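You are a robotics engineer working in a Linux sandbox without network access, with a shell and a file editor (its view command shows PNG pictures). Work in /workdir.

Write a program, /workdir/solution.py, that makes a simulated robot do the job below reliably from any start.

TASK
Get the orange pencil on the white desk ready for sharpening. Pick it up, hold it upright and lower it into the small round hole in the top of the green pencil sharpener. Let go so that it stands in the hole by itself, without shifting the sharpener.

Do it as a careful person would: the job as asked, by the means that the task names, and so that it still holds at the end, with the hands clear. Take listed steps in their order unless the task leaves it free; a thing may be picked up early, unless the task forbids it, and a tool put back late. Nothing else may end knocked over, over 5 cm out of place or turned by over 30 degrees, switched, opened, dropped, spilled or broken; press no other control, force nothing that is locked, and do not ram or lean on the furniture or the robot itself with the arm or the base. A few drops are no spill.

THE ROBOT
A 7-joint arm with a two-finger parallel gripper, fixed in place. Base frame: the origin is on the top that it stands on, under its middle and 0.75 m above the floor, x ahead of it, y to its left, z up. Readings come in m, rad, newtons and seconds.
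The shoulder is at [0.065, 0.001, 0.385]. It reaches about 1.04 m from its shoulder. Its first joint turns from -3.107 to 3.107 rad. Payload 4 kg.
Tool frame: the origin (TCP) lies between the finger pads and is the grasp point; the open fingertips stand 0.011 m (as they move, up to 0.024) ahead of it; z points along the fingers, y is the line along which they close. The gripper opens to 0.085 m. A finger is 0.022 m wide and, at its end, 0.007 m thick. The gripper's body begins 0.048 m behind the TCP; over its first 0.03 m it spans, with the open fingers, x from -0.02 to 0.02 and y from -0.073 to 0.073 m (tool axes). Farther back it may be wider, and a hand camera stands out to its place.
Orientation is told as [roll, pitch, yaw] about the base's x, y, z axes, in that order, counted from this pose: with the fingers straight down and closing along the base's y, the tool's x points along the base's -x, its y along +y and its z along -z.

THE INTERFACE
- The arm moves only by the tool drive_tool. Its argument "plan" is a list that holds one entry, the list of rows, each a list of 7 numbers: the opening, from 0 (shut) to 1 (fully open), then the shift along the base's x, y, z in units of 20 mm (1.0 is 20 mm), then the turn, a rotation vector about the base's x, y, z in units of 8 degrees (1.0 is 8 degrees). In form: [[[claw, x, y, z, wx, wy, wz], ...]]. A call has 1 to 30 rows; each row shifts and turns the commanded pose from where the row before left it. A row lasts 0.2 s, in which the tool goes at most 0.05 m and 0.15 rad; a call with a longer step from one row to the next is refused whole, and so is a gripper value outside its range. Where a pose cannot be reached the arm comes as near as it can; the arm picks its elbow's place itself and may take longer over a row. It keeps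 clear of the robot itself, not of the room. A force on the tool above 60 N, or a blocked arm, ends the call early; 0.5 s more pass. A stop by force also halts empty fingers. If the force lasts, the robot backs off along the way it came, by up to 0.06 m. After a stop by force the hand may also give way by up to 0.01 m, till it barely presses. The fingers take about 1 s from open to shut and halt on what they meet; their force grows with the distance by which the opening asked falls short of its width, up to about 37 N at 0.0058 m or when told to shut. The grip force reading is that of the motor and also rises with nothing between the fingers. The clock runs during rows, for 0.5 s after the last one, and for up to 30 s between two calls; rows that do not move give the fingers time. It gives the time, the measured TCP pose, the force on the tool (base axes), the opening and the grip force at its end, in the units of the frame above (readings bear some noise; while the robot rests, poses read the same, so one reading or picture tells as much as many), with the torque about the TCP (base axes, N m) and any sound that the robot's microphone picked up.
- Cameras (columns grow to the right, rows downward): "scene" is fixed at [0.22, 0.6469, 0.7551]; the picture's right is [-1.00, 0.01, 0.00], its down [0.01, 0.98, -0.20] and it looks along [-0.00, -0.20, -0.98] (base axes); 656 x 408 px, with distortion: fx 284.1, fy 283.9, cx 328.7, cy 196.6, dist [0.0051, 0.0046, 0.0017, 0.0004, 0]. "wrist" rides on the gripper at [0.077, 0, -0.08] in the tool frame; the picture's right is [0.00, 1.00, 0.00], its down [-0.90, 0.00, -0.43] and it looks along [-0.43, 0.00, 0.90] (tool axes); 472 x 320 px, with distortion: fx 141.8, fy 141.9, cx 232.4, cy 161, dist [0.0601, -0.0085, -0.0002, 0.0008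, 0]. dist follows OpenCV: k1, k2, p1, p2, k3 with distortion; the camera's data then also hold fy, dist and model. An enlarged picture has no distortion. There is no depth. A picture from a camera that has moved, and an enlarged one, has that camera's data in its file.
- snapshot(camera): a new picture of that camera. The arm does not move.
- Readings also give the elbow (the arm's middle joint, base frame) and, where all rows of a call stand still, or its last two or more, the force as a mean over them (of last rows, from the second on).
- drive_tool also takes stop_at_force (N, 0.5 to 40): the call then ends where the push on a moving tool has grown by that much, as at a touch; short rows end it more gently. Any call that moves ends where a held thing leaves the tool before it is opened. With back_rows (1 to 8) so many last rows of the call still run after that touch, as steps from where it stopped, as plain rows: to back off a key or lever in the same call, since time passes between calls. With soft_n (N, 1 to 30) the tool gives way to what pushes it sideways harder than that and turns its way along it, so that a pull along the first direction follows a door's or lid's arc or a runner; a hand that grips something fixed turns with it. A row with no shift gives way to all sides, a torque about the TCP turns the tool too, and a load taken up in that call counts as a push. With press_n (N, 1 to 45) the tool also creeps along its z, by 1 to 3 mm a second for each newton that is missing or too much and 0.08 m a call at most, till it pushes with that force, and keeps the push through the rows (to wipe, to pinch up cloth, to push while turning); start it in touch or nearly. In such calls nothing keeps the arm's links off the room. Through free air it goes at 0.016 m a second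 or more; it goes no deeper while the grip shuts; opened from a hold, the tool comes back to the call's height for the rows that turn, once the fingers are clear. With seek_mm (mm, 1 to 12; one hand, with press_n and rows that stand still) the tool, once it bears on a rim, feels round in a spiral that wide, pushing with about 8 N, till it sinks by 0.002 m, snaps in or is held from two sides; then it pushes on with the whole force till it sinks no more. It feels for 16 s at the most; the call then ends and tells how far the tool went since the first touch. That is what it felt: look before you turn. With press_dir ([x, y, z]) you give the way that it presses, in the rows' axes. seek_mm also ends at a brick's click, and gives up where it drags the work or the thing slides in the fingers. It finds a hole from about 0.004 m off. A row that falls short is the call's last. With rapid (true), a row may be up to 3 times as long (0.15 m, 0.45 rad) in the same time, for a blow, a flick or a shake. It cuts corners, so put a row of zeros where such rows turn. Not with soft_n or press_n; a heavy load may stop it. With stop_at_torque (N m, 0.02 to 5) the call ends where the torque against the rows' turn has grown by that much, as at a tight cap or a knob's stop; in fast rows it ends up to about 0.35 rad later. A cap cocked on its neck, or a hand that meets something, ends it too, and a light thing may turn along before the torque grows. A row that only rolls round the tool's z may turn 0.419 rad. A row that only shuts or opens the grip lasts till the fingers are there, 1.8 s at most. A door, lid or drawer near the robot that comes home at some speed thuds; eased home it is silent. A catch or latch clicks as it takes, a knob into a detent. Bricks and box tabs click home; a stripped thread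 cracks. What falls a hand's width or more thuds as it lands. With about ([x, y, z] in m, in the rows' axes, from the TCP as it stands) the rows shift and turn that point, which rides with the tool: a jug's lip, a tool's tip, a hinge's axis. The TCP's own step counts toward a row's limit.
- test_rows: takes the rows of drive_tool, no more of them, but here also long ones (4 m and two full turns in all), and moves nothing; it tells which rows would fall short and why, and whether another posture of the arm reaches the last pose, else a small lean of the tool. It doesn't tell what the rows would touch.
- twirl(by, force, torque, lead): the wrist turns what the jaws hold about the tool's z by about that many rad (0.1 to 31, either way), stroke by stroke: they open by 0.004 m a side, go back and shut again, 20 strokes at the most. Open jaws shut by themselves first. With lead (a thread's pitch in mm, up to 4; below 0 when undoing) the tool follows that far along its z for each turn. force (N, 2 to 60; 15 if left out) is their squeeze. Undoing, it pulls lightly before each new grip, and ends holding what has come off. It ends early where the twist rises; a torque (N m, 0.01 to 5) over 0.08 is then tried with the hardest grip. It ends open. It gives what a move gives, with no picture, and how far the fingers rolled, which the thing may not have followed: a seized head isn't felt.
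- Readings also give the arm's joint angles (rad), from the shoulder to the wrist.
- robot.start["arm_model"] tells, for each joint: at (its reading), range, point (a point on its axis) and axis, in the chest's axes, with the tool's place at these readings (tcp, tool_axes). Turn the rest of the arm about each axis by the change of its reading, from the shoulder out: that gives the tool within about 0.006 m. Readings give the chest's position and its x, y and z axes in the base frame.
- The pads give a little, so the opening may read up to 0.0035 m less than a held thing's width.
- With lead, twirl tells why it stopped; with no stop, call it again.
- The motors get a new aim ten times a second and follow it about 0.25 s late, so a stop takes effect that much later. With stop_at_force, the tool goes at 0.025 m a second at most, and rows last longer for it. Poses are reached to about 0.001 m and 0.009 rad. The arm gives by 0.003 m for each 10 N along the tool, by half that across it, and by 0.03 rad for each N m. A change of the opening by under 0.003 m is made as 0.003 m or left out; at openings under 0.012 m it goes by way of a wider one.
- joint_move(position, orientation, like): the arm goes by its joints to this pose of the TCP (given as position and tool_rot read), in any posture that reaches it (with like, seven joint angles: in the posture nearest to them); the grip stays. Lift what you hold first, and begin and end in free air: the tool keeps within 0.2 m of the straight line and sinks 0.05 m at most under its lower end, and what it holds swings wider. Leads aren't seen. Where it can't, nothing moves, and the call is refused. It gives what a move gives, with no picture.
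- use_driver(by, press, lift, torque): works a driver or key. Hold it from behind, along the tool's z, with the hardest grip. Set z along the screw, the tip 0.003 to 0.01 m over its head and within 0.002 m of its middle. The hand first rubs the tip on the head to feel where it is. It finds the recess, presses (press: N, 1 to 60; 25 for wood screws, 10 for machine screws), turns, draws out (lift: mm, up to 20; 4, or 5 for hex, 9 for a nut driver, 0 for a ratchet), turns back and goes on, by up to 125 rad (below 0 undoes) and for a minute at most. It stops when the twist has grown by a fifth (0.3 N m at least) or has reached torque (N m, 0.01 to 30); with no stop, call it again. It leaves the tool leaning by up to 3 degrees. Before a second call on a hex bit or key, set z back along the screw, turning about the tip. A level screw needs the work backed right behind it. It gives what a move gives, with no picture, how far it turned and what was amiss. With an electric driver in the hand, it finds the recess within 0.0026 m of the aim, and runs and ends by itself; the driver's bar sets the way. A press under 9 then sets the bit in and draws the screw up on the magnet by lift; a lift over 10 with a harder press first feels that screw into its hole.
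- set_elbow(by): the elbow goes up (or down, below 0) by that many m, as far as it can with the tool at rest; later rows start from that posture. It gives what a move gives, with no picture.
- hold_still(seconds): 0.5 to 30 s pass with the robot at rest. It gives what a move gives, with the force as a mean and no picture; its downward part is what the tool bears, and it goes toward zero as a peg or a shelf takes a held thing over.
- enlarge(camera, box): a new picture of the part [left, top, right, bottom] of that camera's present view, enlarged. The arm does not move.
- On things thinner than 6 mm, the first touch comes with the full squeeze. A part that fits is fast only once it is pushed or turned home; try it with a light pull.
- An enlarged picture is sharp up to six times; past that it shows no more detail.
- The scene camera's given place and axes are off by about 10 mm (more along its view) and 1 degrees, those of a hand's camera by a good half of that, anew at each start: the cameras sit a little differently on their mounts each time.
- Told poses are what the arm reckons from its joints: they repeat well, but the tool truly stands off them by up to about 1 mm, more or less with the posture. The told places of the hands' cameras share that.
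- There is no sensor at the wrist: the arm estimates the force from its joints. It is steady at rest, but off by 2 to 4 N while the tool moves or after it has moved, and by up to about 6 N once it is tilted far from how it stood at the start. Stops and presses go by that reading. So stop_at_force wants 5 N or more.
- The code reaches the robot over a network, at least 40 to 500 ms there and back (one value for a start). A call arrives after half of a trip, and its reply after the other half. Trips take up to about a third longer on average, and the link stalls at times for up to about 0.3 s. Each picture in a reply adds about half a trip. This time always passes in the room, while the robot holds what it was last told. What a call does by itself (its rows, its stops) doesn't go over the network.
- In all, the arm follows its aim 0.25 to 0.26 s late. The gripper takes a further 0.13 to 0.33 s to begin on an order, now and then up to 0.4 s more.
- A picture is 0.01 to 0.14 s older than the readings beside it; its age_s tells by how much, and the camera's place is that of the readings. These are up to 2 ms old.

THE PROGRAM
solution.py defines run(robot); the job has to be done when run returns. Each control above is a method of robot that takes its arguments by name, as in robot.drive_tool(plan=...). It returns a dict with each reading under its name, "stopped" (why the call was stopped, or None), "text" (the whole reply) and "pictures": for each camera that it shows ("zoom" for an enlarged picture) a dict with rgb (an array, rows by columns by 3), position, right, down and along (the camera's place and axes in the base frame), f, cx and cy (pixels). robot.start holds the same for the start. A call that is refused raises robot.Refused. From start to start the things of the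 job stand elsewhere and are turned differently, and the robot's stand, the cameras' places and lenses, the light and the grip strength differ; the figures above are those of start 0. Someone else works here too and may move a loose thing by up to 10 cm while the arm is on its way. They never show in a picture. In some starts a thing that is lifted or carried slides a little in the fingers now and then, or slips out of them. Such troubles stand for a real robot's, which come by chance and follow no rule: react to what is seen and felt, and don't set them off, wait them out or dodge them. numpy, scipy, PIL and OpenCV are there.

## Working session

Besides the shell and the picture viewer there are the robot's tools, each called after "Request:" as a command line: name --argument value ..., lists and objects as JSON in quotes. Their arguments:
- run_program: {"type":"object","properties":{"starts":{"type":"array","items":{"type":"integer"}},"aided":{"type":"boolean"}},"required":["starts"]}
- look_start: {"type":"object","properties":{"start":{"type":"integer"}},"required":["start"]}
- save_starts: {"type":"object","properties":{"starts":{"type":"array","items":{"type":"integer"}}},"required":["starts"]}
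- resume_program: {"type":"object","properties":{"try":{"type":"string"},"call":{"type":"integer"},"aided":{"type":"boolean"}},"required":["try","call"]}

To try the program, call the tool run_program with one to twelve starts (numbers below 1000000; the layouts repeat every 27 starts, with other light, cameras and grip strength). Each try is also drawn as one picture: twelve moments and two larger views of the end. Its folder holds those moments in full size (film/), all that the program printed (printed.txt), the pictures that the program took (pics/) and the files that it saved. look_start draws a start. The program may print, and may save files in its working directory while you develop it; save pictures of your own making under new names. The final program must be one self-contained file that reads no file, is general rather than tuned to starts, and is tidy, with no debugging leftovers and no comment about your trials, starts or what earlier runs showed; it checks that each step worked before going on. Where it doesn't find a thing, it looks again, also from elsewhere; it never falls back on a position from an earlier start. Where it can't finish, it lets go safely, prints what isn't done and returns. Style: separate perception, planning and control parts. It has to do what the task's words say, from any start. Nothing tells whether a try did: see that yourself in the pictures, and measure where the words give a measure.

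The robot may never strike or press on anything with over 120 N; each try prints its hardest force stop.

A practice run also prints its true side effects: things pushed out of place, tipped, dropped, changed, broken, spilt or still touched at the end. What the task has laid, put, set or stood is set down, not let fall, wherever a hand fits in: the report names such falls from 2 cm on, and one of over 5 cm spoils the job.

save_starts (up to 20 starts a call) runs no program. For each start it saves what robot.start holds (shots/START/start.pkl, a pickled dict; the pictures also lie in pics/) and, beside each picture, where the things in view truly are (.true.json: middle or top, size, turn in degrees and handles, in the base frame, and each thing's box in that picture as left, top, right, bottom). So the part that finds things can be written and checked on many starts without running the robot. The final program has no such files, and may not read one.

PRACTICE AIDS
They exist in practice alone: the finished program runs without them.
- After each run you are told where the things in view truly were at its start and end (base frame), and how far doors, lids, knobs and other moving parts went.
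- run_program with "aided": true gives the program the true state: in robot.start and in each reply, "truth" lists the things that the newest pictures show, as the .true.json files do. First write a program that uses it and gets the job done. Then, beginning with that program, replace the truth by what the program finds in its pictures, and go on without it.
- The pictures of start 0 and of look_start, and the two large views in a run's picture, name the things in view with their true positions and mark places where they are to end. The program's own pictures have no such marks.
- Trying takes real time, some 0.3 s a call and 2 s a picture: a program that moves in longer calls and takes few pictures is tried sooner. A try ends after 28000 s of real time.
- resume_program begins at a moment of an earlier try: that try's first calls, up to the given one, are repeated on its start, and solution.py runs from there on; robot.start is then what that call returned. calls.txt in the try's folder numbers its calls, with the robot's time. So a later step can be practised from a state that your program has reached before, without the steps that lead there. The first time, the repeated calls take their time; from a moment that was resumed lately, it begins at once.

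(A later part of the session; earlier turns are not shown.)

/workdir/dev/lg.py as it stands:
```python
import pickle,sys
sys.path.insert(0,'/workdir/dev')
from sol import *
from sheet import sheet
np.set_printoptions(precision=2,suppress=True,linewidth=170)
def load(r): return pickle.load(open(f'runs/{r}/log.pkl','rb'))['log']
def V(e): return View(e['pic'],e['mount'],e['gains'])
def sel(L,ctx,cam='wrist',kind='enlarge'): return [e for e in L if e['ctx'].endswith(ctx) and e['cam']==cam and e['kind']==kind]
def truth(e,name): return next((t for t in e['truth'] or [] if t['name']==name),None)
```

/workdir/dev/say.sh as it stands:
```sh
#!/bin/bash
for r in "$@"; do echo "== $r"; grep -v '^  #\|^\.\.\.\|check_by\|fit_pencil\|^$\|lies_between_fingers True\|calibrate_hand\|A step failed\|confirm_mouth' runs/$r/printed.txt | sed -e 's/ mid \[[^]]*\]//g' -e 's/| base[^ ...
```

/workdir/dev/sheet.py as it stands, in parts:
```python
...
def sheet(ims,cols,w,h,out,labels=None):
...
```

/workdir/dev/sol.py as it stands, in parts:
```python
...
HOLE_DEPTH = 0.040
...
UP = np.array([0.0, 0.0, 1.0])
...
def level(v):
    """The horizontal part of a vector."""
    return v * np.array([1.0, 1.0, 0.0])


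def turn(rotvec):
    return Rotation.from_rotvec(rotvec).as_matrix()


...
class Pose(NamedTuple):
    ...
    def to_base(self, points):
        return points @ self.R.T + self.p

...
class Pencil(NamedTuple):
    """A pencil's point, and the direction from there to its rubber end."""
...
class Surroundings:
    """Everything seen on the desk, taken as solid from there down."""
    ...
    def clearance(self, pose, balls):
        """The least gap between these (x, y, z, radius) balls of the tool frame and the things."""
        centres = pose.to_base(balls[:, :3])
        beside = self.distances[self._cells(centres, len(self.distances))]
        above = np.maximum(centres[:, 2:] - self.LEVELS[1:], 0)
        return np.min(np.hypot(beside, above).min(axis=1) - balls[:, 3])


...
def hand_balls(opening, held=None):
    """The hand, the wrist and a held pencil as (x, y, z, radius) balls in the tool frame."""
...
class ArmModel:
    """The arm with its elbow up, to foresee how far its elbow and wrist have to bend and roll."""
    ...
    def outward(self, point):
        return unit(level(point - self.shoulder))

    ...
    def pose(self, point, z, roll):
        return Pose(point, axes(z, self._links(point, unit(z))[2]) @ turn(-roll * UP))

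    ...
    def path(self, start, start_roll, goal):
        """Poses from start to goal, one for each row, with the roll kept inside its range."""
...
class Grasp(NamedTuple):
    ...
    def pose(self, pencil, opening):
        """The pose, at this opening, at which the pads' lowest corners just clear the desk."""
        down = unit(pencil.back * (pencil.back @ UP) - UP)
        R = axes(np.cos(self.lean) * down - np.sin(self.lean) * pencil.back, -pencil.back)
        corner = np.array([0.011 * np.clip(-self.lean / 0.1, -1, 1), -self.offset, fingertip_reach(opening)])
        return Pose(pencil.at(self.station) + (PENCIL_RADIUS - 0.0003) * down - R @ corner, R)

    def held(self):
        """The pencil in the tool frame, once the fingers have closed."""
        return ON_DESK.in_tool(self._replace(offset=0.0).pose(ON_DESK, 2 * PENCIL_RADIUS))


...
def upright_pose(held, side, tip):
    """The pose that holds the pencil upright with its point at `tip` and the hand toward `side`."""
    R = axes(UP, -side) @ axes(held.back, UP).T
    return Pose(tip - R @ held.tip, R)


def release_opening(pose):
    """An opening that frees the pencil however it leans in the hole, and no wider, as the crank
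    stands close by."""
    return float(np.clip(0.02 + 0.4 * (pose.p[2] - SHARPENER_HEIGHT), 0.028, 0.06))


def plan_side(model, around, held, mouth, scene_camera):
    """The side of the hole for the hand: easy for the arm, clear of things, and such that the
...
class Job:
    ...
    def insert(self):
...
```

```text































































































































































































































































































































































































































































































































































































































































































































































































































































































































































































































































































































































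SUMMARY ['the hole did not show under the pencil']

start 70: the program ran to its end; ended at 173 s after 162 calls; force stops 0; side effects: none; picture: runs/015_start70/film.png
truly, at the start (base frame, m): pencil middle [0.356, 0.661, 0.004], turned -48.0 degrees; sharpener hole top [0.23, 0.371, 0.085], turned 45.0 degrees; sharpener crank middle [0.188, 0.33, 0.122], turned to 0.0 degrees (shut 0.0, open 360.0); pencil sharpener middle [0.23, 0.371, 0.063], turned -135.0 degrees; banded card bundle middle [0.56, 0.465, 0.025], turned -143.0 degrees; banded card bundle middle [0.536, 0.497, 0.025], turned -143.0 degrees; card tray middle [0.537, 0.495, 0.025], turned -143.0 degrees; banded card bundle middle [0.512, 0.529, 0.025], turned -143.0 degrees; shavings drawer middle [0.204, 0.397, 0.028], slid to 0.0 (shut 0.0, open 0.052); banded card bundle middle [0.488, 0.561, 0.025], turned -143.0 degrees
truly, at the end (base frame, m): pencil middle [0.229, 0.379, 0.171], turned -87.0 degrees; sharpener hole top [0.23, 0.371, 0.085], turned 45.0 degrees; sharpener crank middle [0.188, 0.33, 0.122], turned to -0.0 degrees (shut 0.0, open 360.0); pencil sharpener middle [0.23, 0.371, 0.063], turned -135.0 degrees; shavings drawer middle [0.204, 0.397, 0.028], slid to 0.0 (shut 0.0, open 0.052); eraser middle [0.318, 0.601, 0.006], turned -115.0 degrees
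truly, parts that move: sharpener crank turns from 0 (shut) to 360 (open) degrees: 0 at the start, 0 to 0 on the way, -0 at the end; shavings drawer slides from 0 (shut) to 52 (open) mm: 0 at the start, 0 to 0 on the way, 0 at the end





















































































































































































































































































































































































































































































































































































































































































































































































































































































































































































































































































































































































































































































































































































































































































































































































































































































































































































































































































































































































































































































































































































































































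

































































































































































































































































































































SUMMARY None

start 79: the program ran to its end; ended at 142 s after 117 calls; force stops 0; side effects: none; picture: runs/015_start79/film.png
truly, at the start (base frame, m): pencil middle [0.312, 0.659, 0.004], turned -28.0 degrees; sharpener hole top [0.194, 0.336, 0.085], turned 45.0 degrees; banded card bundle middle [0.525, 0.429, 0.025], turned -143.0 degrees; banded card bundle middle [0.501, 0.461, 0.025], turned -143.0 degrees; card tray middle [0.502, 0.46, 0.025], turned -143.0 degrees; sharpener crank middle [0.153, 0.294, 0.122], turned to 0.0 degrees (shut 0.0, open 360.0); banded card bundle middle [0.477, 0.493, 0.025], turned -143.0 degrees; pencil sharpener middle [0.194, 0.336, 0.063], turned -135.0 degrees; banded card bundle middle [0.453, 0.525, 0.025], turned -143.0 degrees; paper floor lamp middle [0.446, -0.191, 0.105], turned -45.0 degrees
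truly, at the end (base frame, m): pencil middle [0.198, 0.339, 0.171], turned -136.0 degrees; sharpener hole top [0.194, 0.336, 0.085], turned 45.0 degrees; sharpener crank middle [0.153, 0.294, 0.122], turned to 0.0 degrees (shut 0.0, open 360.0); pencil sharpener middle [0.194, 0.336, 0.063], turned -135.0 degrees; shavings drawer middle [0.169, 0.362, 0.028], slid to 0.0 (shut 0.0, open 0.052); banded card bundle middle [0.525, 0.429, 0.025], turned -143.0 degrees; banded card bundle middle [0.501, 0.461, 0.025], turned -143.0 degrees; banded card bundle middle [0.477, 0.493, 0.025], turned -143.0 degrees; card tray middle [0.502, 0.46, 0.025], turned -143.0 degrees; banded card bundle middle [0.453, 0.525, 0.025], turned -143.0 degrees
truly, parts that move: sharpener crank turns from 0 (shut) to 360 (open) degrees: 0 at the start, 0 to 0 on the way, 0 at the end; shavings drawer slides from 0 (shut) to 52 (open) mm: 0 at the start, 0 to 0 on the way, 0 at the end







































































































































































































































































































































































































































































































































































































































































































































































































































































































































































































































































































































































































































































































































































































































































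















































































































































































































































































































































































































































































































































































































































































































































































































































































































































































































































































































SUMMARY None

start 81: the program ran to its end; ended at 152 s after 159 calls; force stops 0; side effects: none; picture: runs/015_start81/film.png
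truly, at the start (base frame, m): pencil middle [0.359, 0.621, 0.004], turned -18.0 degrees; sharpener hole top [0.23, 0.301, 0.085], turned 45.0 degrees; sharpener crank middle [0.188, 0.259, 0.122], turned to 0.0 degrees (shut 0.0, open 360.0); pencil sharpener middle [0.23, 0.301, 0.063], turned -135.0 degrees; shavings drawer middle [0.204, 0.326, 0.028], slid to 0.0 (shut 0.0, open 0.052)
truly, at the end (base frame, m): pencil middle [0.237, 0.3, 0.171], turned 177.0 degrees; sharpener hole top [0.23, 0.301, 0.085], turned 45.0 degrees; sharpener crank middle [0.188, 0.259, 0.122], turned to 0.0 degrees (shut 0.0, open 360.0); pencil sharpener middle [0.23, 0.301, 0.063], turned -135.0 degrees; shavings drawer middle [0.204, 0.326, 0.028], slid to 0.0 (shut 0.0, open 0.052); eraser middle [0.318, 0.53, 0.006], turned -115.0 degrees
truly, parts that move: sharpener crank turns from 0 (shut) to 360 (open) degrees: 0 at the start, 0 to 0 on the way, 0 at the end; shavings drawer slides from 0 (shut) to 52 (open) mm: 0 at the start, 0 to 0 on the way, 0 at the end































































































































































































































































































































































































































































































































































































































































































































































































































































































































































































































































































































































































































































































































































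

















































































































































































































































































































































































































































































































































































































































































































































































































































































































































































































































































































































































SUMMARY ['the pencil is no longer under the hand']
```

```bash
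cd /workdir; dev/say.sh 015_start65 015_start78 015_start69 | sed -e 's/TRUE.*//' | cut -c1-170 | grep -v "find_pencil\|approach"; grep "^  #" runs/015_start65/printed.txt | tail -14 | sed -e 's/ model \[[^]]*\]//' | cut -c1-150; python3 - <<'E'
import sys; sys.path.insert(0,'dev')
from lg import *
L=load('015_start65'); last=None
for i,e in enumerate(L):
    t=truth(e,'sharpener crank')
    if t and t['now']!=last: print(i,e['n'],e['ctx'],t['now']); last=t['now']
ims=[];lab=[]
for r in ('015_start78','015_start69'):
    L=load(r); k=[i for i,e in enumerate(L) if 'confirm_mouth' in e['ctx']][0]
    for e in L[k:k+4]: ims.append(e['pic']['rgb']); lab.append(r[-2:]+e['cam']+e['kind'])
sheet(ims,4,400,272,'dev/o.png',lab)
E
```

```text
== 015_start65
* calibrate mount [ 3.2  7.6  3.6  4.4 -2.7  9. ] mouth [194.5 334.5 125.6]
* plan_grasp st 0.070 lean 0 w 0.085 off -0.035 gap 0.0101
* plan_grasp st 0.070 lean 0 w 0.085 off -0.035 gap 0.0101
* pick held tip [65.8 -0.3 20.9] back [-1000.      4.2     0. ] | tip-mouth [ 20.8 344.8 -96.6] 
* plan_side az-45 129 scene az-45 68
* measure_hold held tip [65.3 -0.5 20.5] back [-1000.      7.3    -5.3] | tip-mouth [-1.  -0.9 30.4] 
* measure_hold held tip [65.3 -0.6 20. ] back [-999.9    9.8   -5. ] | tip-mouth [-0.6 -0.  12.3] 
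* stands_in_hole True
The pencil stands in the sharpener.
SUMMARY None
== 015_start78
* calibrate mount [-0.9 -2.2  4.2  3.4  2.5  7.1] mouth [229.1 371.  125.5]
* plan_grasp st 0.110 lean 7 w 0.028 off 0.000 gap 0.0091
* plan_grasp st 0.110 lean 7 w 0.028 off 0.000 gap 0.0091
* pick held tip [97.   1.  34.2] back [-992.5   -9.  -121.7] | tip-mouth [213.  238.3 -92.3] 
* plan_side az-45 -89 scene az-45 -5
* measure_hold held tip [98.6  0.2 34.4] back [-992.6   -1.9 -121.8] | tip-mouth [-72.5  80.3 241.6] 
* plan_side az-45 -84 scene az-45 -5
* lay_down 
* plan_grasp st 0.060 lean 15 w 0.028 off 0.000 gap 0.0260
* plan_grasp st 0.060 lean 15 w 0.028 off 0.000 gap 0.0260
* pick held tip [46.4  1.5 35.5] back [-967.4  -26.3 -252. ] | tip-mouth [196.1  98.6 -91.8] 
* lay_down 
* plan_grasp st 0.080 lean 15 w 0.028 off 0.000 gap 0.0419
* plan_grasp st 0.080 lean 15 w 0.028 off 0.000 gap 0.0419
* pick held tip [66.3  0.9 41.1] back [-966.3  -11.7 -257.1] | tip-mouth [ 24.  119.3 -91.6] 
* plan_side az-45 116 scene az-45 -5
* measure_hold held tip [66.   0.2 41. ] back [-966.4   -2.7 -257.2] | tip-mouth [ 0.1 -0.9 30.7] 
* measure_hold held tip [65.6 -0.4 40.9] back [-966.3    5.5 -257.3] | tip-mouth [ 0.  -0.4 12.1] 
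* stands_in_hole True
The pencil stands in the sharpener.
SUMMARY ['the hole did not show under the pencil', 'the hole did not show under the pencil']
== 015_start69
* calibrate mount [ 3.7  1.1  4.4 -3.9  9.6 -3.8] mouth [229.2 369.8 125.5]
* plan_grasp st 0.080 lean 0 w 0.040 off 0.012 gap 0.0281
* plan_grasp st 0.080 lean 0 w 0.040 off 0.012 gap 0.0281
* lies_between_fingers False
* plan_grasp st 0.080 lean 0 w 0.040 off 0.012 gap 0.0281
* plan_grasp st 0.100 lean 0 w 0.028 off 0.000 gap 0.0070
* pick held tip [98.8  0.6 20.5] back [-1000.     -6.1     2. ] | tip-mouth [179.9 224.9 -91.8] 
* plan_side az-45 106 scene az-45 77
* measure_hold held tip [97.6 -0.4 20.5] back [-1000.      3.6     2.4] | tip-mouth [-72.2  75.7 254.8] 
* plan_side az-45 -84 scene az-45 77
* measure_hold held tip [97.5  0.9 21.3] back [-999.9   -8.5    7.3] | tip-mouth [ 1.3  2.  29.9] 
* measure_hold held tip [97.3  0.8 21.7] back [-999.9   -7.4    8.5] | tip-mouth [-0.8 -0.3 11.7] 
* stands_in_hole True
The pencil stands in the sharpener.
SUMMARY ['the hole did not show under the pencil']
  #95 ['pick'] rows 5 t 103.8 p [274.6 650.8  50. ] F [0.4, 2.0, 0.2] w 0.0071/39 q [1.24, 1.29, -0.05, 0.74, 0.05, 1.1, 1.42]  
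  #98 ['line_up'] rows 8 t 106.7 p [263.7 567.5 136.2] F [-0.3, 0.6, -2.9] w 0.0071/38 q [1.81, 1.12, 0.45, 1.29, 0.47, 0.94, 0.99]  
  #99 ['line_up'] rows -1 t 108.8 p [263.9 566.5 136.1] F [0.2, -1.0, -2.9] w 0.0071/38 q [1.59, 1.09, -0.01, 1.28, 0.9, 1.12, 0.75]  
  #100 ['line_up'] rows 7 t 110.9 p [253.7 496.1 209.2] F [0.8, -0.1, -4.5] w 0.0071/39 q [1.88, 1.24, 0.18, 1.43, 1.12, 1.5, 0.21]  
  #101 ['line_up'] rows 7 t 112.9 p [173.2 337.1 221.3] F [0.2, 0.3, -3.6] w 0.0071/39 q [1.89, 1.23, -0.23, 1.85, 1.07, 1.79, -0.04]  
  #109 ['line_up'] rows 5 t 116.5 p [174.5 337.2 203.3] F [0.9, -0.7, -3.2] w 0.0071/39 q [1.89, 1.27, -0.22, 1.83, 1.08, 1.77, -0.07]  
  #113 ['insert'] rows 10 t 120.0 p [175. 337. 187.] F [1.4, -1.2, -2.1] w 0.0071/38 q [1.89, 1.31, -0.22, 1.81, 1.08, 1.76, -0.07]  
  #114 ['insert'] rows 9 t 122.5 p [175.3 337.8 172.7] F [1.8, -0.5, -2.2] w 0.0071/39 q [1.89, 1.35, -0.21, 1.78, 1.09, 1.76, -0.09]  
  #115 ['insert'] rows 11 t 125.4 p [175.6 337.8 152.8] F [2.1, 0.2, -1.0] w 0.0071/39 q [1.9, 1.4, -0.2, 1.75, 1.09, 1.75, -0.1]  
  #116 ['back_off'] rows 1 t 126.6 p [175.6 337.8 152.7] F [2.5, -0.3, -1.1] w 0.0201/0 q [1.89, 1.4, -0.2, 1.74, 1.09, 1.75, -0.09]  
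  #117 ['back_off'] rows 1 t 128.1 p [175.6 337.8 152.7] F [2.5, -0.1, -1.1] w 0.0320/0 q [1.89, 1.4, -0.2, 1.74, 1.09, 1.75, -0.09]  
  #118 ['back_off'] rows 7 t 130.2 p [126.1 344.  163.3] F [1.5, -1.7, -2.8] w 0.0320/0 q [1.88, 1.41, -0.37, 1.66, 1.08, 1.93, -0.1]  
  #119 ['back_off'] rows 12 t 133.3 p [125.5 343.9 316.9] F [0.5, -1.1, -5.5] w 0.0320/0 q [1.91, 1.03, -0.34, 1.82, 1.0, 1.98, 0.08]  
  #120 ['stands_in_hole'] rows 8 t 135.8 p [ 69.2 337.8 331.1] F [0.8, -0.8, -1.4] w 0.0320/0 q [1.67, 0.58, -0.64, 1.83, 0.81, 1.64, 0.01]  
0 1 find_sharpener/find_ring 0.0
52 121 stands_in_hole -2.0
```

View /workdir/dev/o.png

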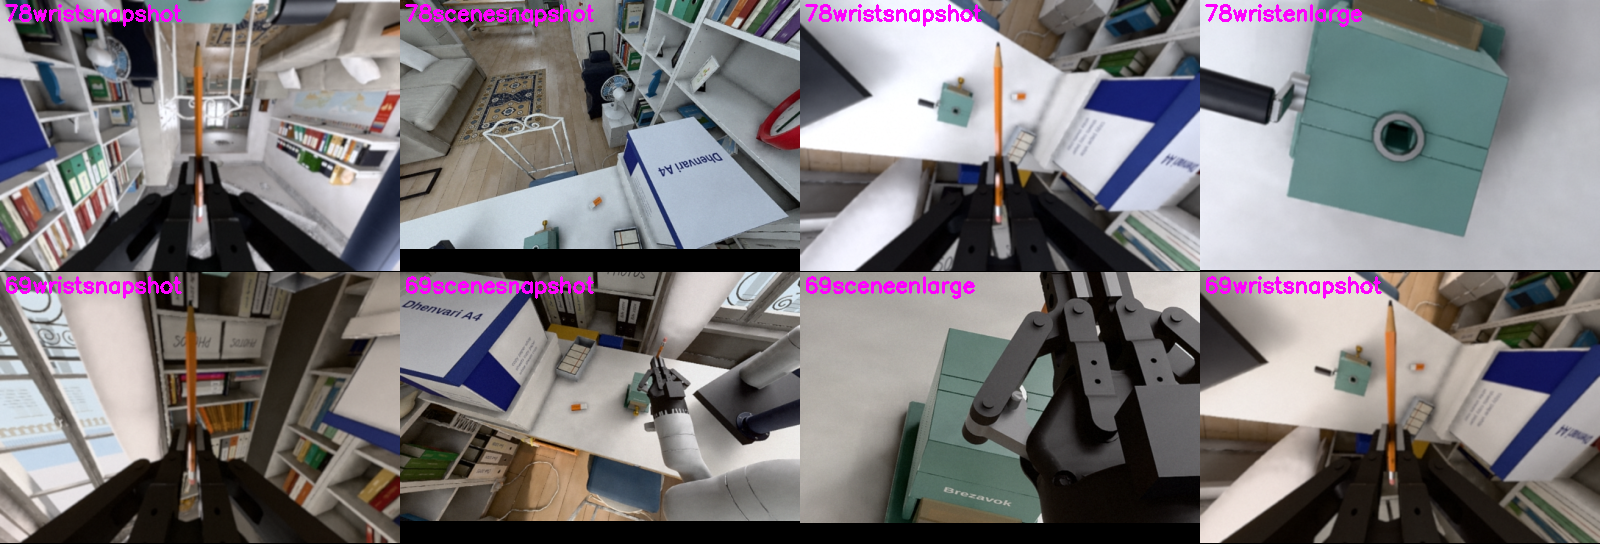

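```bash
cd /workdir && cat > dev/c1.py <<'E'
import sys,glob,re; sys.path.insert(0,'dev')
from lg import *
U=np.array([1,1,0])/2**.5; Vv=np.array([-1,1,0])/2**.5
for f in sorted(glob.glob('runs/01[235]_start*/log.pkl')):
    D=pickle.load(open(f,'rb')); m=[e for e in D['log'] if e['ctx']=='survey'][0]['mouth']
    P=np.vstack(D['points'][:2]); q=np.column_stack([(P-m)@U,(P-m)@Vv,P[:,2]])
    c=q[(q[:,0]<-.04)&(q[:,0]>-.12)&(abs(q[:,1])<.02)&(q[:,2]>.1)]
    txt=open(f.replace('log.pkl','printed.txt')).read()
    az=re.findall(r'plan_side az-45 (-?\d+)',txt)[-1:]; z=re.findall(r"\['insert'\] rows \d+ t \S+ p \[ *\S+ +\S+ +([\d.]+)",txt)[-1:]; ln=re.findall(r"measure_hold held.*?back \[ *\S+ +\S+ +([-\d.]+)",txt)[-1:]
    cr=[truth(e,'sharpener crank') for e in D['log']]; cr=[t['now'] for t in cr if t][-1:]
    print(f[5:16],len(c),np.percentile(1000*c[:,2],[10,50,90,100]).round() if len(c) else '', 'umin',(1000*c[:,0].min()).round() if len(c) else '','az',az,'z',z,'lean',ln,'crank',cr)
E
python3 dev/c1.py
```

```text
012_start28 74 [132. 135. 142. 144.] umin -88.0 az ['-73'] z ['170.2'] lean ['-233.5'] crank [-0.0]
012_start31 137 [129. 136. 141. 142.] umin -88.0 az [] z [] lean [] crank [0.0]
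012_start32 121 [129. 136. 140. 142.] umin -89.0 az ['119'] z ['217.7'] lean ['-496.1'] crank [-0.0]
012_start34 94 [132. 136. 142. 144.] umin -83.0 az ['-81'] z ['161.4'] lean ['-262.1'] crank [-0.0]
012_start36 59 [133. 135. 142. 144.] umin -84.0 az ['-64'] z ['161.'] lean ['-273.5'] crank [0.0]
012_start37 101 [132. 137. 140. 143.] umin -89.0 az ['114'] z ['153.9'] lean ['-1.3'] crank [-0.0]
012_start40 33 [134. 136. 139. 141.] umin -84.0 az ['104'] z ['160.'] lean ['-269.7'] crank [0.0]
012_start41 89 [129. 134. 143. 145.] umin -83.0 az ['99'] z ['160.7'] lean ['-248.8'] crank [0.0]
012_start44 62 [134. 137. 141. 145.] umin -84.0 az ['-79'] z ['191.2'] lean ['-246.1'] crank [-0.0]
012_start46 72 [132. 135. 138. 141.] umin -83.0 az ['-84'] z ['161.3'] lean ['-216.'] crank [0.0]
012_start48 71 [132. 135. 142. 146.] umin -84.0 az ['-74'] z ['170.4'] lean ['-271.3'] crank [-0.0]
012_start49 72 [133. 137. 141. 144.] umin -89.0 az ['106'] z ['160.'] lean ['-260.8'] crank [0.0]
013_start23 121 [124. 136. 142. 143.] umin -83.0 az ['101'] z ['160.4'] lean ['-274.1'] crank [0.0]
013_start25 83 [133. 136. 142. 143.] umin -84.0 az ['-76'] z ['186.7'] lean ['-123.9'] crank [0.0]
013_start26 96 [133. 137. 142. 145.] umin -84.0 az ['-82'] z ['159.6'] lean ['-254.6'] crank [0.0]
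013_start31 130 [129. 134. 141. 142.] umin -83.0 az [] z [] lean [] crank [0.0]
013_start54 117 [122. 134. 140. 142.] umin -84.0 az ['121'] z ['213.9'] lean ['-367.9'] crank [0.0]
013_start56 57 [134. 136. 140. 146.] umin -84.0 az ['-66'] z ['160.6'] lean ['-247.9'] crank [-0.0]
013_start57 45 [132. 135. 141. 143.] umin -83.0 az ['-66'] z ['161.4'] lean ['-263.1'] crank [0.0]
013_start60 75 [133. 138. 141. 143.] umin -82.0 az ['119'] z ['149.8'] lean ['-272.2'] crank [2.4]
015_start33 85 [132. 137. 143. 146.] umin -89.0 az ['124'] z ['158.9'] lean ['-226.9'] crank [-0.0]
015_start58 84 [131. 137. 141. 142.] umin -84.0 az ['119'] z ['158.6'] lean ['-258.'] crank [-0.0]
015_start59 93 [129. 136. 141. 143.] umin -88.0 az ['119'] z ['207.5'] lean ['-505.3'] crank [-0.0]
015_start63 59 [131. 134. 139. 142.] umin -84.0 az ['-64'] z ['175.7'] lean ['7.8'] crank [0.0]
015_start64 105 [134. 138. 145. 147.] umin -84.0 az ['-81'] z ['186.9'] lean ['2.1'] crank [0.0]
015_start65 94 [133. 135. 142. 144.] umin -83.0 az ['129'] z ['152.8'] lean ['-5.'] crank [-2.0]
015_start69 108 [132. 134. 142. 144.] umin -89.0 az ['-84'] z ['185.7'] lean ['8.5'] crank [0.0]
015_start70 71 [131. 135. 140. 142.] umin -82.0 az ['111'] z ['166.6'] lean ['8.1'] crank [-0.0]
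015_start75 73 [133. 136. 144. 145.] umin -84.0 az ['126'] z ['144.'] lean ['-126.5'] crank [0.0]
015_start78 114 [132. 135. 141. 144.] umin -88.0 az ['116'] z ['162.2'] lean ['-257.3'] crank [0.0]
015_start79 96 [132. 135. 142. 146.] umin -87.0 az ['-81'] z ['188.2'] lean ['-114.3'] crank [0.0]
015_start81 135 [127. 134. 140. 142.] umin -82.0 az ['101'] z ['170.8'] lean ['-275.8'] crank [0.0]
```

```bash
cd /workdir && cat > dev/c2.py <<'E'
import sys,glob,re; sys.path.insert(0,'dev')
from lg import *
for r in sys.argv[1:]:
    D=pickle.load(open(f'runs/{r}/log.pkl','rb')); e=[e for e in D['log'] if 'measure_hold' in e['ctx'] and e['cam']=='wrist'][-1]; m=e['mouth']; held=Pencil(*e['held'])
    sc=[x for x in D['log'] if x['cam']=='scene'][0]['pic']['position']
    model=ArmModel(D['start']); ar=Surroundings(np.vstack(D['points'][-2:]),m)
    P=ar.points; cr=P[(P[:,2]>.131)&(np.linalg.norm(level(P-m),axis=1)<.11)&(np.linalg.norm(level(P-m),axis=1)>.04)]; T=KDTree(cr)
    out=[]
    for deg in np.r_[85:121:5]:
        side=turn(np.radians(deg)*UP)@model.outward(m); pose=upright_pose(held,side,m-HOLE_DEPTH*UP); B=hand_balls(release_opening(pose))
        out.append((np.degrees(np.arctan2(side[1],side[0]))-45,1000*ar.clearance(pose,B),1000*(T.query(pose.to_base(B[:,:3]))[0]-B[:,3]).min()))
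    s=plan_side(model,ar,held,m,np.array(sc))
    print(r,'chosen',round(np.degrees(np.arctan2(s[1],s[0]))-45)); print(np.array(out).T.round())
E
python3 dev/c2.py 015_start65 013_start60 015_start75 015_start33
```

```text
015_start65 chosen 129
[[ 109.  114.  119.  124.  129.  134. -221. -216.]
 [  -0.   -0.   -0.   -0.   -0.   -4.   -8.   -5.]
 [  19.   15.   11.    6.    3.   -2.   -6.   -4.]]
013_start60 chosen 134
[[ 99. 104. 109. 114. 119. 124. 129. 134.]
 [ -4.  -4.  -4.  -4.  -4.  -4.  -4.  -4.]
 [ 23.  21.  18.  15.  12.   9.   7.   6.]]
015_start75 chosen 126
[[ 106.  111.  116.  121.  126.  131. -224. -219.]
 [  -8.   -8.   -8.   -8.   -8.   -8.   -8.   -8.]
 [  20.   17.   13.    8.    3.   -1.   -3.   -2.]]
015_start33 chosen 124
[[ 99. 104. 109. 114. 119. 124. 129. 134.]
 [  5.   5.   5.   5.   5.   5.   1.  -4.]
 [ 24.  22.  20.  18.  15.  13.   9.   5.]]
```

```bash
cd /workdir && wc -l src/*.py && cat build.sh && cat src/60_plan.py
```

```text
  130 src/10_base.py
  100 src/20_view.py
   97 src/30_ring.py
  200 src/40_pencil.py
   53 src/50_stereo.py
  310 src/60_plan.py
  525 src/70_control.py
 1415 total
#!/bin/bash
cd /workdir; cat src/*.py > dev/sol.py
if [ "$1" = dev ]; then cat dev/sol.py dev/hooks.py > solution.py; elif [ "$1" = final ]; then cp dev/sol.py solution.py; fi
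# ------------------------------------------------------------------------------------------------
# Planning
# ------------------------------------------------------------------------------------------------

class Surroundings:
    """Everything seen on the desk, taken as solid from there down."""
    CELL, HALF = 0.003, 0.66
    LEVELS = np.array([0.0, 0.016, 0.03, 0.045, 0.06, 0.09, 0.135, 0.17, 0.25, 0.55])
    TALL, TALL_MARGIN = 0.16, 0.012      # a tall thing may stand on a wider, featureless one

    def __init__(self, points, mouth):
        self.points, self.mouth = points, mouth
        grid = level_grid(level(mouth), self.HALF, self.CELL)
        self.corner = grid[0, 0, :2]
        from_hole = np.linalg.norm(grid - level(mouth), axis=-1)
        heights = np.select([from_hole < 0.06, from_hole < 0.075], [SHARPENER_HEIGHT + RING_HEIGHT, 0.015])
        np.maximum.at(heights, self._cells(points, len(grid)), points[:, 2])
        tall = heights > self.TALL
        if tall.any():
            heights[ndimage.distance_transform_edt(~tall) * self.CELL < self.TALL_MARGIN] = self.LEVELS[-1]
        self.distances = np.stack([ndimage.distance_transform_edt(heights <= floor) * self.CELL
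                                   if np.any(heights > floor) else np.ones_like(heights)
                                   for floor in self.LEVELS[:-1]], axis=-1)

    def with_sharpener_at(self, mouth):
        its_own = np.linalg.norm(level(self.points - self.mouth), axis=1) < 0.1
        return Surroundings(self.points + np.outer(its_own, level(mouth - self.mouth)), mouth)

    def with_standing_pencil(self):
        top = level_grid(self.mouth + (PENCIL_LENGTH - HOLE_DEPTH) * UP, 0.009, self.CELL)
        return Surroundings(np.vstack([self.points, top.reshape(-1, 3)]), self.mouth)

    def _cells(self, points, size):
        cells = np.clip(np.round((points[..., :2] - self.corner) / self.CELL).astype(int), 0, size - 1)
        return cells[..., 1], cells[..., 0]

    def clearance(self, pose, balls):
        """The least gap between these (x, y, z, radius) balls of the tool frame and the things."""
        centres = pose.to_base(balls[:, :3])
        beside = self.distances[self._cells(centres, len(self.distances))]
        above = np.maximum(centres[:, 2:] - self.LEVELS[1:], 0)
        return np.min(np.hypot(beside, above).min(axis=1) - balls[:, 3])


def fingertip_reach(opening):
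    """How far the fingertips stand ahead of the TCP; they swing forward as they close."""
    return np.sqrt(0.0575 ** 2 - (0.037 - (MAX_OPENING - opening) / 2) ** 2) - 0.033


def pencil_balls(pencil):
    return np.array([(*point, PENCIL_RADIUS) for point in pencil.at(np.linspace(0, PENCIL_LENGTH, 16))])


def hand_balls(opening, held=None):
    """The hand, the wrist and a held pencil as (x, y, z, radius) balls in the tool frame."""
    tip, half, share = fingertip_reach(opening), opening / 2, opening / MAX_OPENING
    finger = [(half + 0.004, tip - 0.004, 0.004), (half + 0.006, tip - 0.018, 0.006),
              (half + 0.008, tip - 0.032, 0.008), (half + 0.024, tip - 0.051, 0.008),
              (0.041 + 0.024 * share, -0.046 - 0.017 * share, 0.008),
              (0.056 + 0.009 * share, -0.064 - 0.022 * share, 0.008)]
    balls = [(x, side * y, z, r) for y, z, r in finger for side in (-1, 1) for x in (-0.008, 0.008)]
    balls += [(0, 0, z, 0.042) for z in (-0.095, -0.125)]
    balls += [(0, 0, z, 0.047) for z in (-0.16, -0.2, -0.24)] + [(0, 0, -0.3, 0.055)]
    balls += [(0.082, 0, -0.095, 0.024)] + [(0.058, y, -0.165, 0.026) for y in (-0.025, 0, 0.025)]
    return np.array(balls) if held is None else np.vstack([balls, pencil_balls(held)])


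class ArmModel:
    """The arm with its elbow up, to foresee how far its elbow and wrist have to bend and roll."""

    def __init__(self, start):
        model = start["arm_model"]
        points = np.array(model["point"])
        self.shoulder = np.array(start["chest position"]) + points[1]
        self.upper_arm = np.linalg.norm(points[3] - points[1])
        self.forearm = np.linalg.norm(points[5] - points[3])
        self.hand = np.linalg.norm(model["tcp"] - points[5])
        self.limits = np.array(model["range"])[[3, 5, 6], 1]

    def outward(self, point):
        return unit(level(point - self.shoulder))

    def _links(self, point, z):
        """The line from shoulder to wrist, the elbow's bend and the forearm's direction."""
        span = point - self.hand * z - self.shoulder
        a, b, c = self.upper_arm, self.forearm, np.linalg.norm(span)
        elbow = np.arccos(np.clip((c * c - a * a - b * b) / (2 * a * b), -1, 1))
        droop = np.arccos(np.clip((c * c + b * b - a * a) / (2 * b * c), -1, 1))
        return span, elbow, axes(span, -UP) @ np.array([np.sin(droop), 0, np.cos(droop)])

    def joints(self, pose):
        """The seven joint angles at this pose."""
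        z = pose.R[:, 2]
        span, elbow, forearm = self._links(pose.p, z)
        bend_way, x = z @ axes(forearm, np.cross(np.cross(UP, span), forearm)), pose.R[:, 0] @ axes(z, forearm)
        return np.array([np.arctan2(span[1], span[0]), angle(UP, forearm) - elbow, 0.0, elbow,
                         np.arctan2(-bend_way[1], bend_way[0]), angle(forearm, z), np.arctan2(-x[1], x[0])])

    def roll(self, pose, near=0.0):
        """The wrist's roll at this pose, counted within half a turn of `near`."""
        return near + (self.joints(pose)[6] - near + np.pi) % (2 * np.pi) - np.pi

    def pose(self, point, z, roll):
        return Pose(point, axes(z, self._links(point, unit(z))[2]) @ turn(-roll * UP))

    def strain(self, pose):
        """By how many rad the pose leaves the easy range of the elbow and the wrist's bend."""
        elbow, wrist = self.joints(pose)[[3, 5]]
        return max(0, elbow - self.limits[0] + 0.15, 0.3 - elbow, wrist - self.limits[1] + 0.12, 0.3 - wrist)

    def path(self, start, start_roll, goal):
        """Poses from start to goal, one for each row, with the roll kept inside its range."""
        own_roll, goal_roll = self.roll(start, start_roll), self.roll(goal)
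        if abs(goal_roll) > self.limits[2] - 0.1 and goal_roll * own_roll < 0:
            goal_roll -= np.copysign(2 * np.pi, goal_roll)
        tilt = swing(start.R[:, 2], goal.R[:, 2])
        rows = 1
        while True:
            poses = [self.pose(start.p + t * (goal.p - start.p), turn(t * tilt) @ start.R[:, 2],
                               own_roll + t * (goal_roll - own_roll)) for t in np.linspace(0, 1, rows + 1)]
            longest = max(max(np.linalg.norm(b.p - a.p) / 0.04, np.linalg.norm(turn_between(a.R, b.R)) / 0.13)
                          for a, b in zip(poses, poses[1:]))
            if longest <= 1:
                return poses[1:], goal_roll
            if rows > 400:
                raise Trouble("the wrist has no smooth way to the next pose")
            rows = int(np.ceil(rows * longest))


def clear_spot(model, mouth):
    """A place on the desk beyond the sharpener, with room to turn the hand."""
    return level(mouth) + 0.16 * model.outward(mouth)


def plan_route(model, around, balls, start, start_roll, goal):
    """The simplest, lowest route that keeps clear: direct, over the top, or by way of the spot
    where there is room to turn."""
    def raised(pose, height):
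        return [pose.shifted((height - pose.p[2]) * UP)] if height > pose.p[2] + 0.01 else []

    def moved(pose, height):
        point = clear_spot(model, around.mouth) + max(height, min(pose.p[2], 0.26)) * UP
        return [model.pose(point, pose.R[:, 2], model.roll(pose))]

    options = [[]]
    for height in (0.10, 0.18, 0.27):
        up, down = raised(start, height), raised(goal, height)
        away, toward = moved(start, height), moved(goal, height)
        options += [away, toward, up + down, up + away, toward + down, up + away + toward + down]
    wanted = min(0.03, around.clearance(start, balls) - 0.003, around.clearance(goal, balls) - 0.003)
    routes = []
    for stops in options:
        poses, roll = [start], start_roll
        for stop in stops + [goal]:
            leg, roll = model.path(poses[-1], roll, stop)
            poses += leg
        lack = max(0, wanted - min(around.clearance(pose, balls) for pose in poses))
        strain = max(map(model.strain, poses)) - max(model.strain(start), model.strain(goal))
        routes.append((lack + 0.1 * strain, poses[1:]))
        if routes[-1][0] < 0.001:
            break
    fault, poses = min(routes, key=lambda route: route[0])
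    if fault > 0.025:
        raise Trouble("there is no clear route to the next pose")
    return poses


def fit_to_insert(held, station):
    """Whether a pencil held like this reaches the hole's floor, with its point in the hand
    camera's view."""
    ahead = held.tip - HAND_CAMERA
    return 0.059 < station < 0.135 and ahead[0] < 0.26 * ahead[2]


class Grasp(NamedTuple):
    """The pencil's point is on the camera's side of the hand, so that the camera sees it go in."""
    station: float      # how far from the point the pads take it
    lean: float         # how far the fingers slant toward the point
    opening: float
    offset: float       # of the hand from the pencil, along the tool's y: closing draws it away

    def pose(self, pencil, opening):
        """The pose, at this opening, at which the pads' lowest corners just clear the desk."""
        down = unit(pencil.back * (pencil.back @ UP) - UP)
        R = axes(np.cos(self.lean) * down - np.sin(self.lean) * pencil.back, -pencil.back)
        corner = np.array([0.011 * np.clip(-self.lean / 0.1, -1, 1), -self.offset, fingertip_reach(opening)])
        return Pose(pencil.at(self.station) + (PENCIL_RADIUS - 0.0003) * down - R @ corner, R)

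    def held(self):
        """The pencil in the tool frame, once the fingers have closed."""
        return ON_DESK.in_tool(self._replace(offset=0.0).pose(ON_DESK, 2 * PENCIL_RADIUS))


def nearness(point, places):
    return sum(max(0, 0.03 - np.linalg.norm(place - point)) for place in places)


def plan_grasp(model, around, pencil, failed):
    """The plainest grasp that keeps the hand clear and away from the places where it has failed,
    or None. Beside a wall the hand stands off to one side. In a tight spot the pencil is taken
    near an end, to be laid down elsewhere."""
    spreads = [(0.028, 0.0), (0.020, 0.0)] + [(opening, side * (opening / 2 - 0.008))
                                              for opening in (0.04, 0.06, MAX_OPENING) for side in (-1, 1)]
    ranked = []
    for station, lean, (opening, offset) in product(np.arange(0.03, 0.151, 0.01), np.radians([0, 7, 15, 22, 30]),
                                                    spreads):
        grasp = Grasp(station, lean, opening, offset)
        pose = grasp.pose(pencil, opening)
        gap = min(around.clearance(grasp.pose(pencil, w), hand_balls(w))
                  for w in (opening, opening / 2, 2 * PENCIL_RADIUS))
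        if gap < -0.001:
            continue
        cost = (300 * max(0, 0.008 - gap) + 40 * max(0, 0.025 - gap) + 15 * abs(opening - 0.028)
                + 20 * abs(station - 0.085) + 20 * model.strain(pose) + 100 * nearness(pose.p, failed)
                + 1.0 * (not fit_to_insert(grasp.held(), station)))
        if offset:
            swept = min(around.clearance(pose, pencil_balls(pencil.in_tool(pose.shifted(share * offset * pose.R[:, 1]))))
                        for share in (-0.5, -1.0))
            cost += 25 * abs(offset) + 6 * lean + 200 * max(0, 0.003 - swept)
        else:
            cost += 1.5 * abs(lean - np.radians(15))
        ranked.append((cost, grasp))
    return min(ranked)[1] if ranked else None


class Rake(NamedTuple):
    """A pose with one fingertip on the desk behind the pencil, and the shift that draws it out."""
    pose: Pose
    opening: float
    stroke: np.ndarray


def plan_rake(model, around, pencil, failed):
    """The way to draw the pencil out of a spot where no grasp fits. The hand is turned against
    the pencil and slants away, so that little more than a fingertip needs room behind it."""
    ranked = []
    for side, flip, station, yaw, lean, opening in product(
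            (-1, 1), (-1, 1), np.linspace(0.015, 0.155, 8), np.radians([-55, -40, -28, 28, 40, 55]),
            np.radians([20, 30, 40]), (0.045, MAX_OPENING)):
        away = side * np.cross(UP, pencil.back)
        to_other_finger = turn(yaw * UP) @ away
        slant = unit(away - to_other_finger * (away @ to_other_finger))
        R = axes(-np.cos(lean) * UP - np.sin(lean) * slant, flip * slant)
        corner = 0.011 * flip * R[:, 0] - opening / 2 * to_other_finger + fingertip_reach(opening) * R[:, 2]
        pose = Pose(level(pencil.at(station)) - 0.005 * away + 0.0005 * UP - corner, R)
        stroke = 0.035 * away
        balls = hand_balls(opening)
        gap = around.clearance(pose, balls)
        gap_after = around.clearance(pose.shifted(stroke), hand_balls(opening, pencil.in_tool(pose)))
        cost = (300 * max(0, 0.006 - gap) + 100 * max(0, 0.01 - gap_after) + lean + 20 * model.strain(pose)
                + 3 * abs(station - PENCIL_LENGTH / 2) + 30 * nearness(pose.p, failed))
        ranked.append((cost, gap, Rake(pose, opening, stroke)))
    _, gap, rake = min(ranked, key=lambda item: item[0])
    if gap < -0.005:
        raise Trouble("no finger fits behind the pencil where it lies")
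    return rake


def plan_lay_down(model, around, grasp, held):
    """The pose that lays the held pencil on the desk where there is most room."""
    outward = model.outward(around.mouth)
    across = np.cross(UP, outward)
    ranked = []
    for out, aside, degrees in product((-0.02, 0.01), (-0.03, 0.0, 0.03), (-110, -90, -70, 70, 90, 110)):
        back = turn(np.radians(degrees) * UP) @ outward
        middle = clear_spot(model, around.mouth) + out * outward + aside * across + PENCIL_RADIUS * UP
        pencil = Pencil(middle - back * grasp.station, back)
        pose = grasp._replace(offset=0.0).pose(pencil, 2 * PENCIL_RADIUS)
        ranked.append((min(around.clearance(pose, hand_balls(0.03, way)) for way in (held, grasp.held())), pose))
    return max(ranked, key=lambda item: item[0])[1]


def upright_pose(held, side, tip):
    """The pose that holds the pencil upright with its point at `tip` and the hand toward `side`."""
    R = axes(UP, -side) @ axes(held.back, UP).T
    return Pose(tip - R @ held.tip, R)


def release_opening(pose):
    """An opening that frees the pencil however it leans in the hole, and no wider, as the crank
    stands close by."""
    return float(np.clip(0.02 + 0.4 * (pose.p[2] - SHARPENER_HEIGHT), 0.028, 0.06))


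def plan_side(model, around, held, mouth, scene_camera):
    """The side of the hole for the hand: easy for the arm, clear of things, and such that the
    scene camera looks across the hand camera's line of sight."""
    toward_scene = unit(level(scene_camera - mouth))
    ranked = []
    for degrees in np.r_[85:121:5, -115:-84:5]:
        side = turn(np.radians(degrees) * UP) @ model.outward(mouth)
        pose = upright_pose(held, side, mouth - HOLE_DEPTH * UP)
        crossing_angle = abs(np.cross(side, toward_scene)[2])
        gap = around.clearance(pose, hand_balls(release_opening(pose)))
        cost = (20 * model.strain(pose) + 200 * max(0, 0.02 - gap)
                + 4 * max(0, 0.7 - crossing_angle) + 0.01 * abs(abs(degrees) - 105) + 0.5 * (degrees < 0))
        ranked.append((cost, degrees, side))
    return min(ranked)[2]


def viewing_pose(model, target, distance, z, roll, aside=0.0):
    """A pose with the target in the hand camera's clear view, that far from the camera and by
    the slope `aside` to the picture's right."""
    in_tool = HAND_CAMERA + distance * unit(np.array([-0.15, aside, 1.0]))
    pose = model.pose(target - distance * unit(z), z, roll)
    for _ in range(3):
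        pose = model.pose(target - pose.R @ in_tool, z, roll)
    return pose
```

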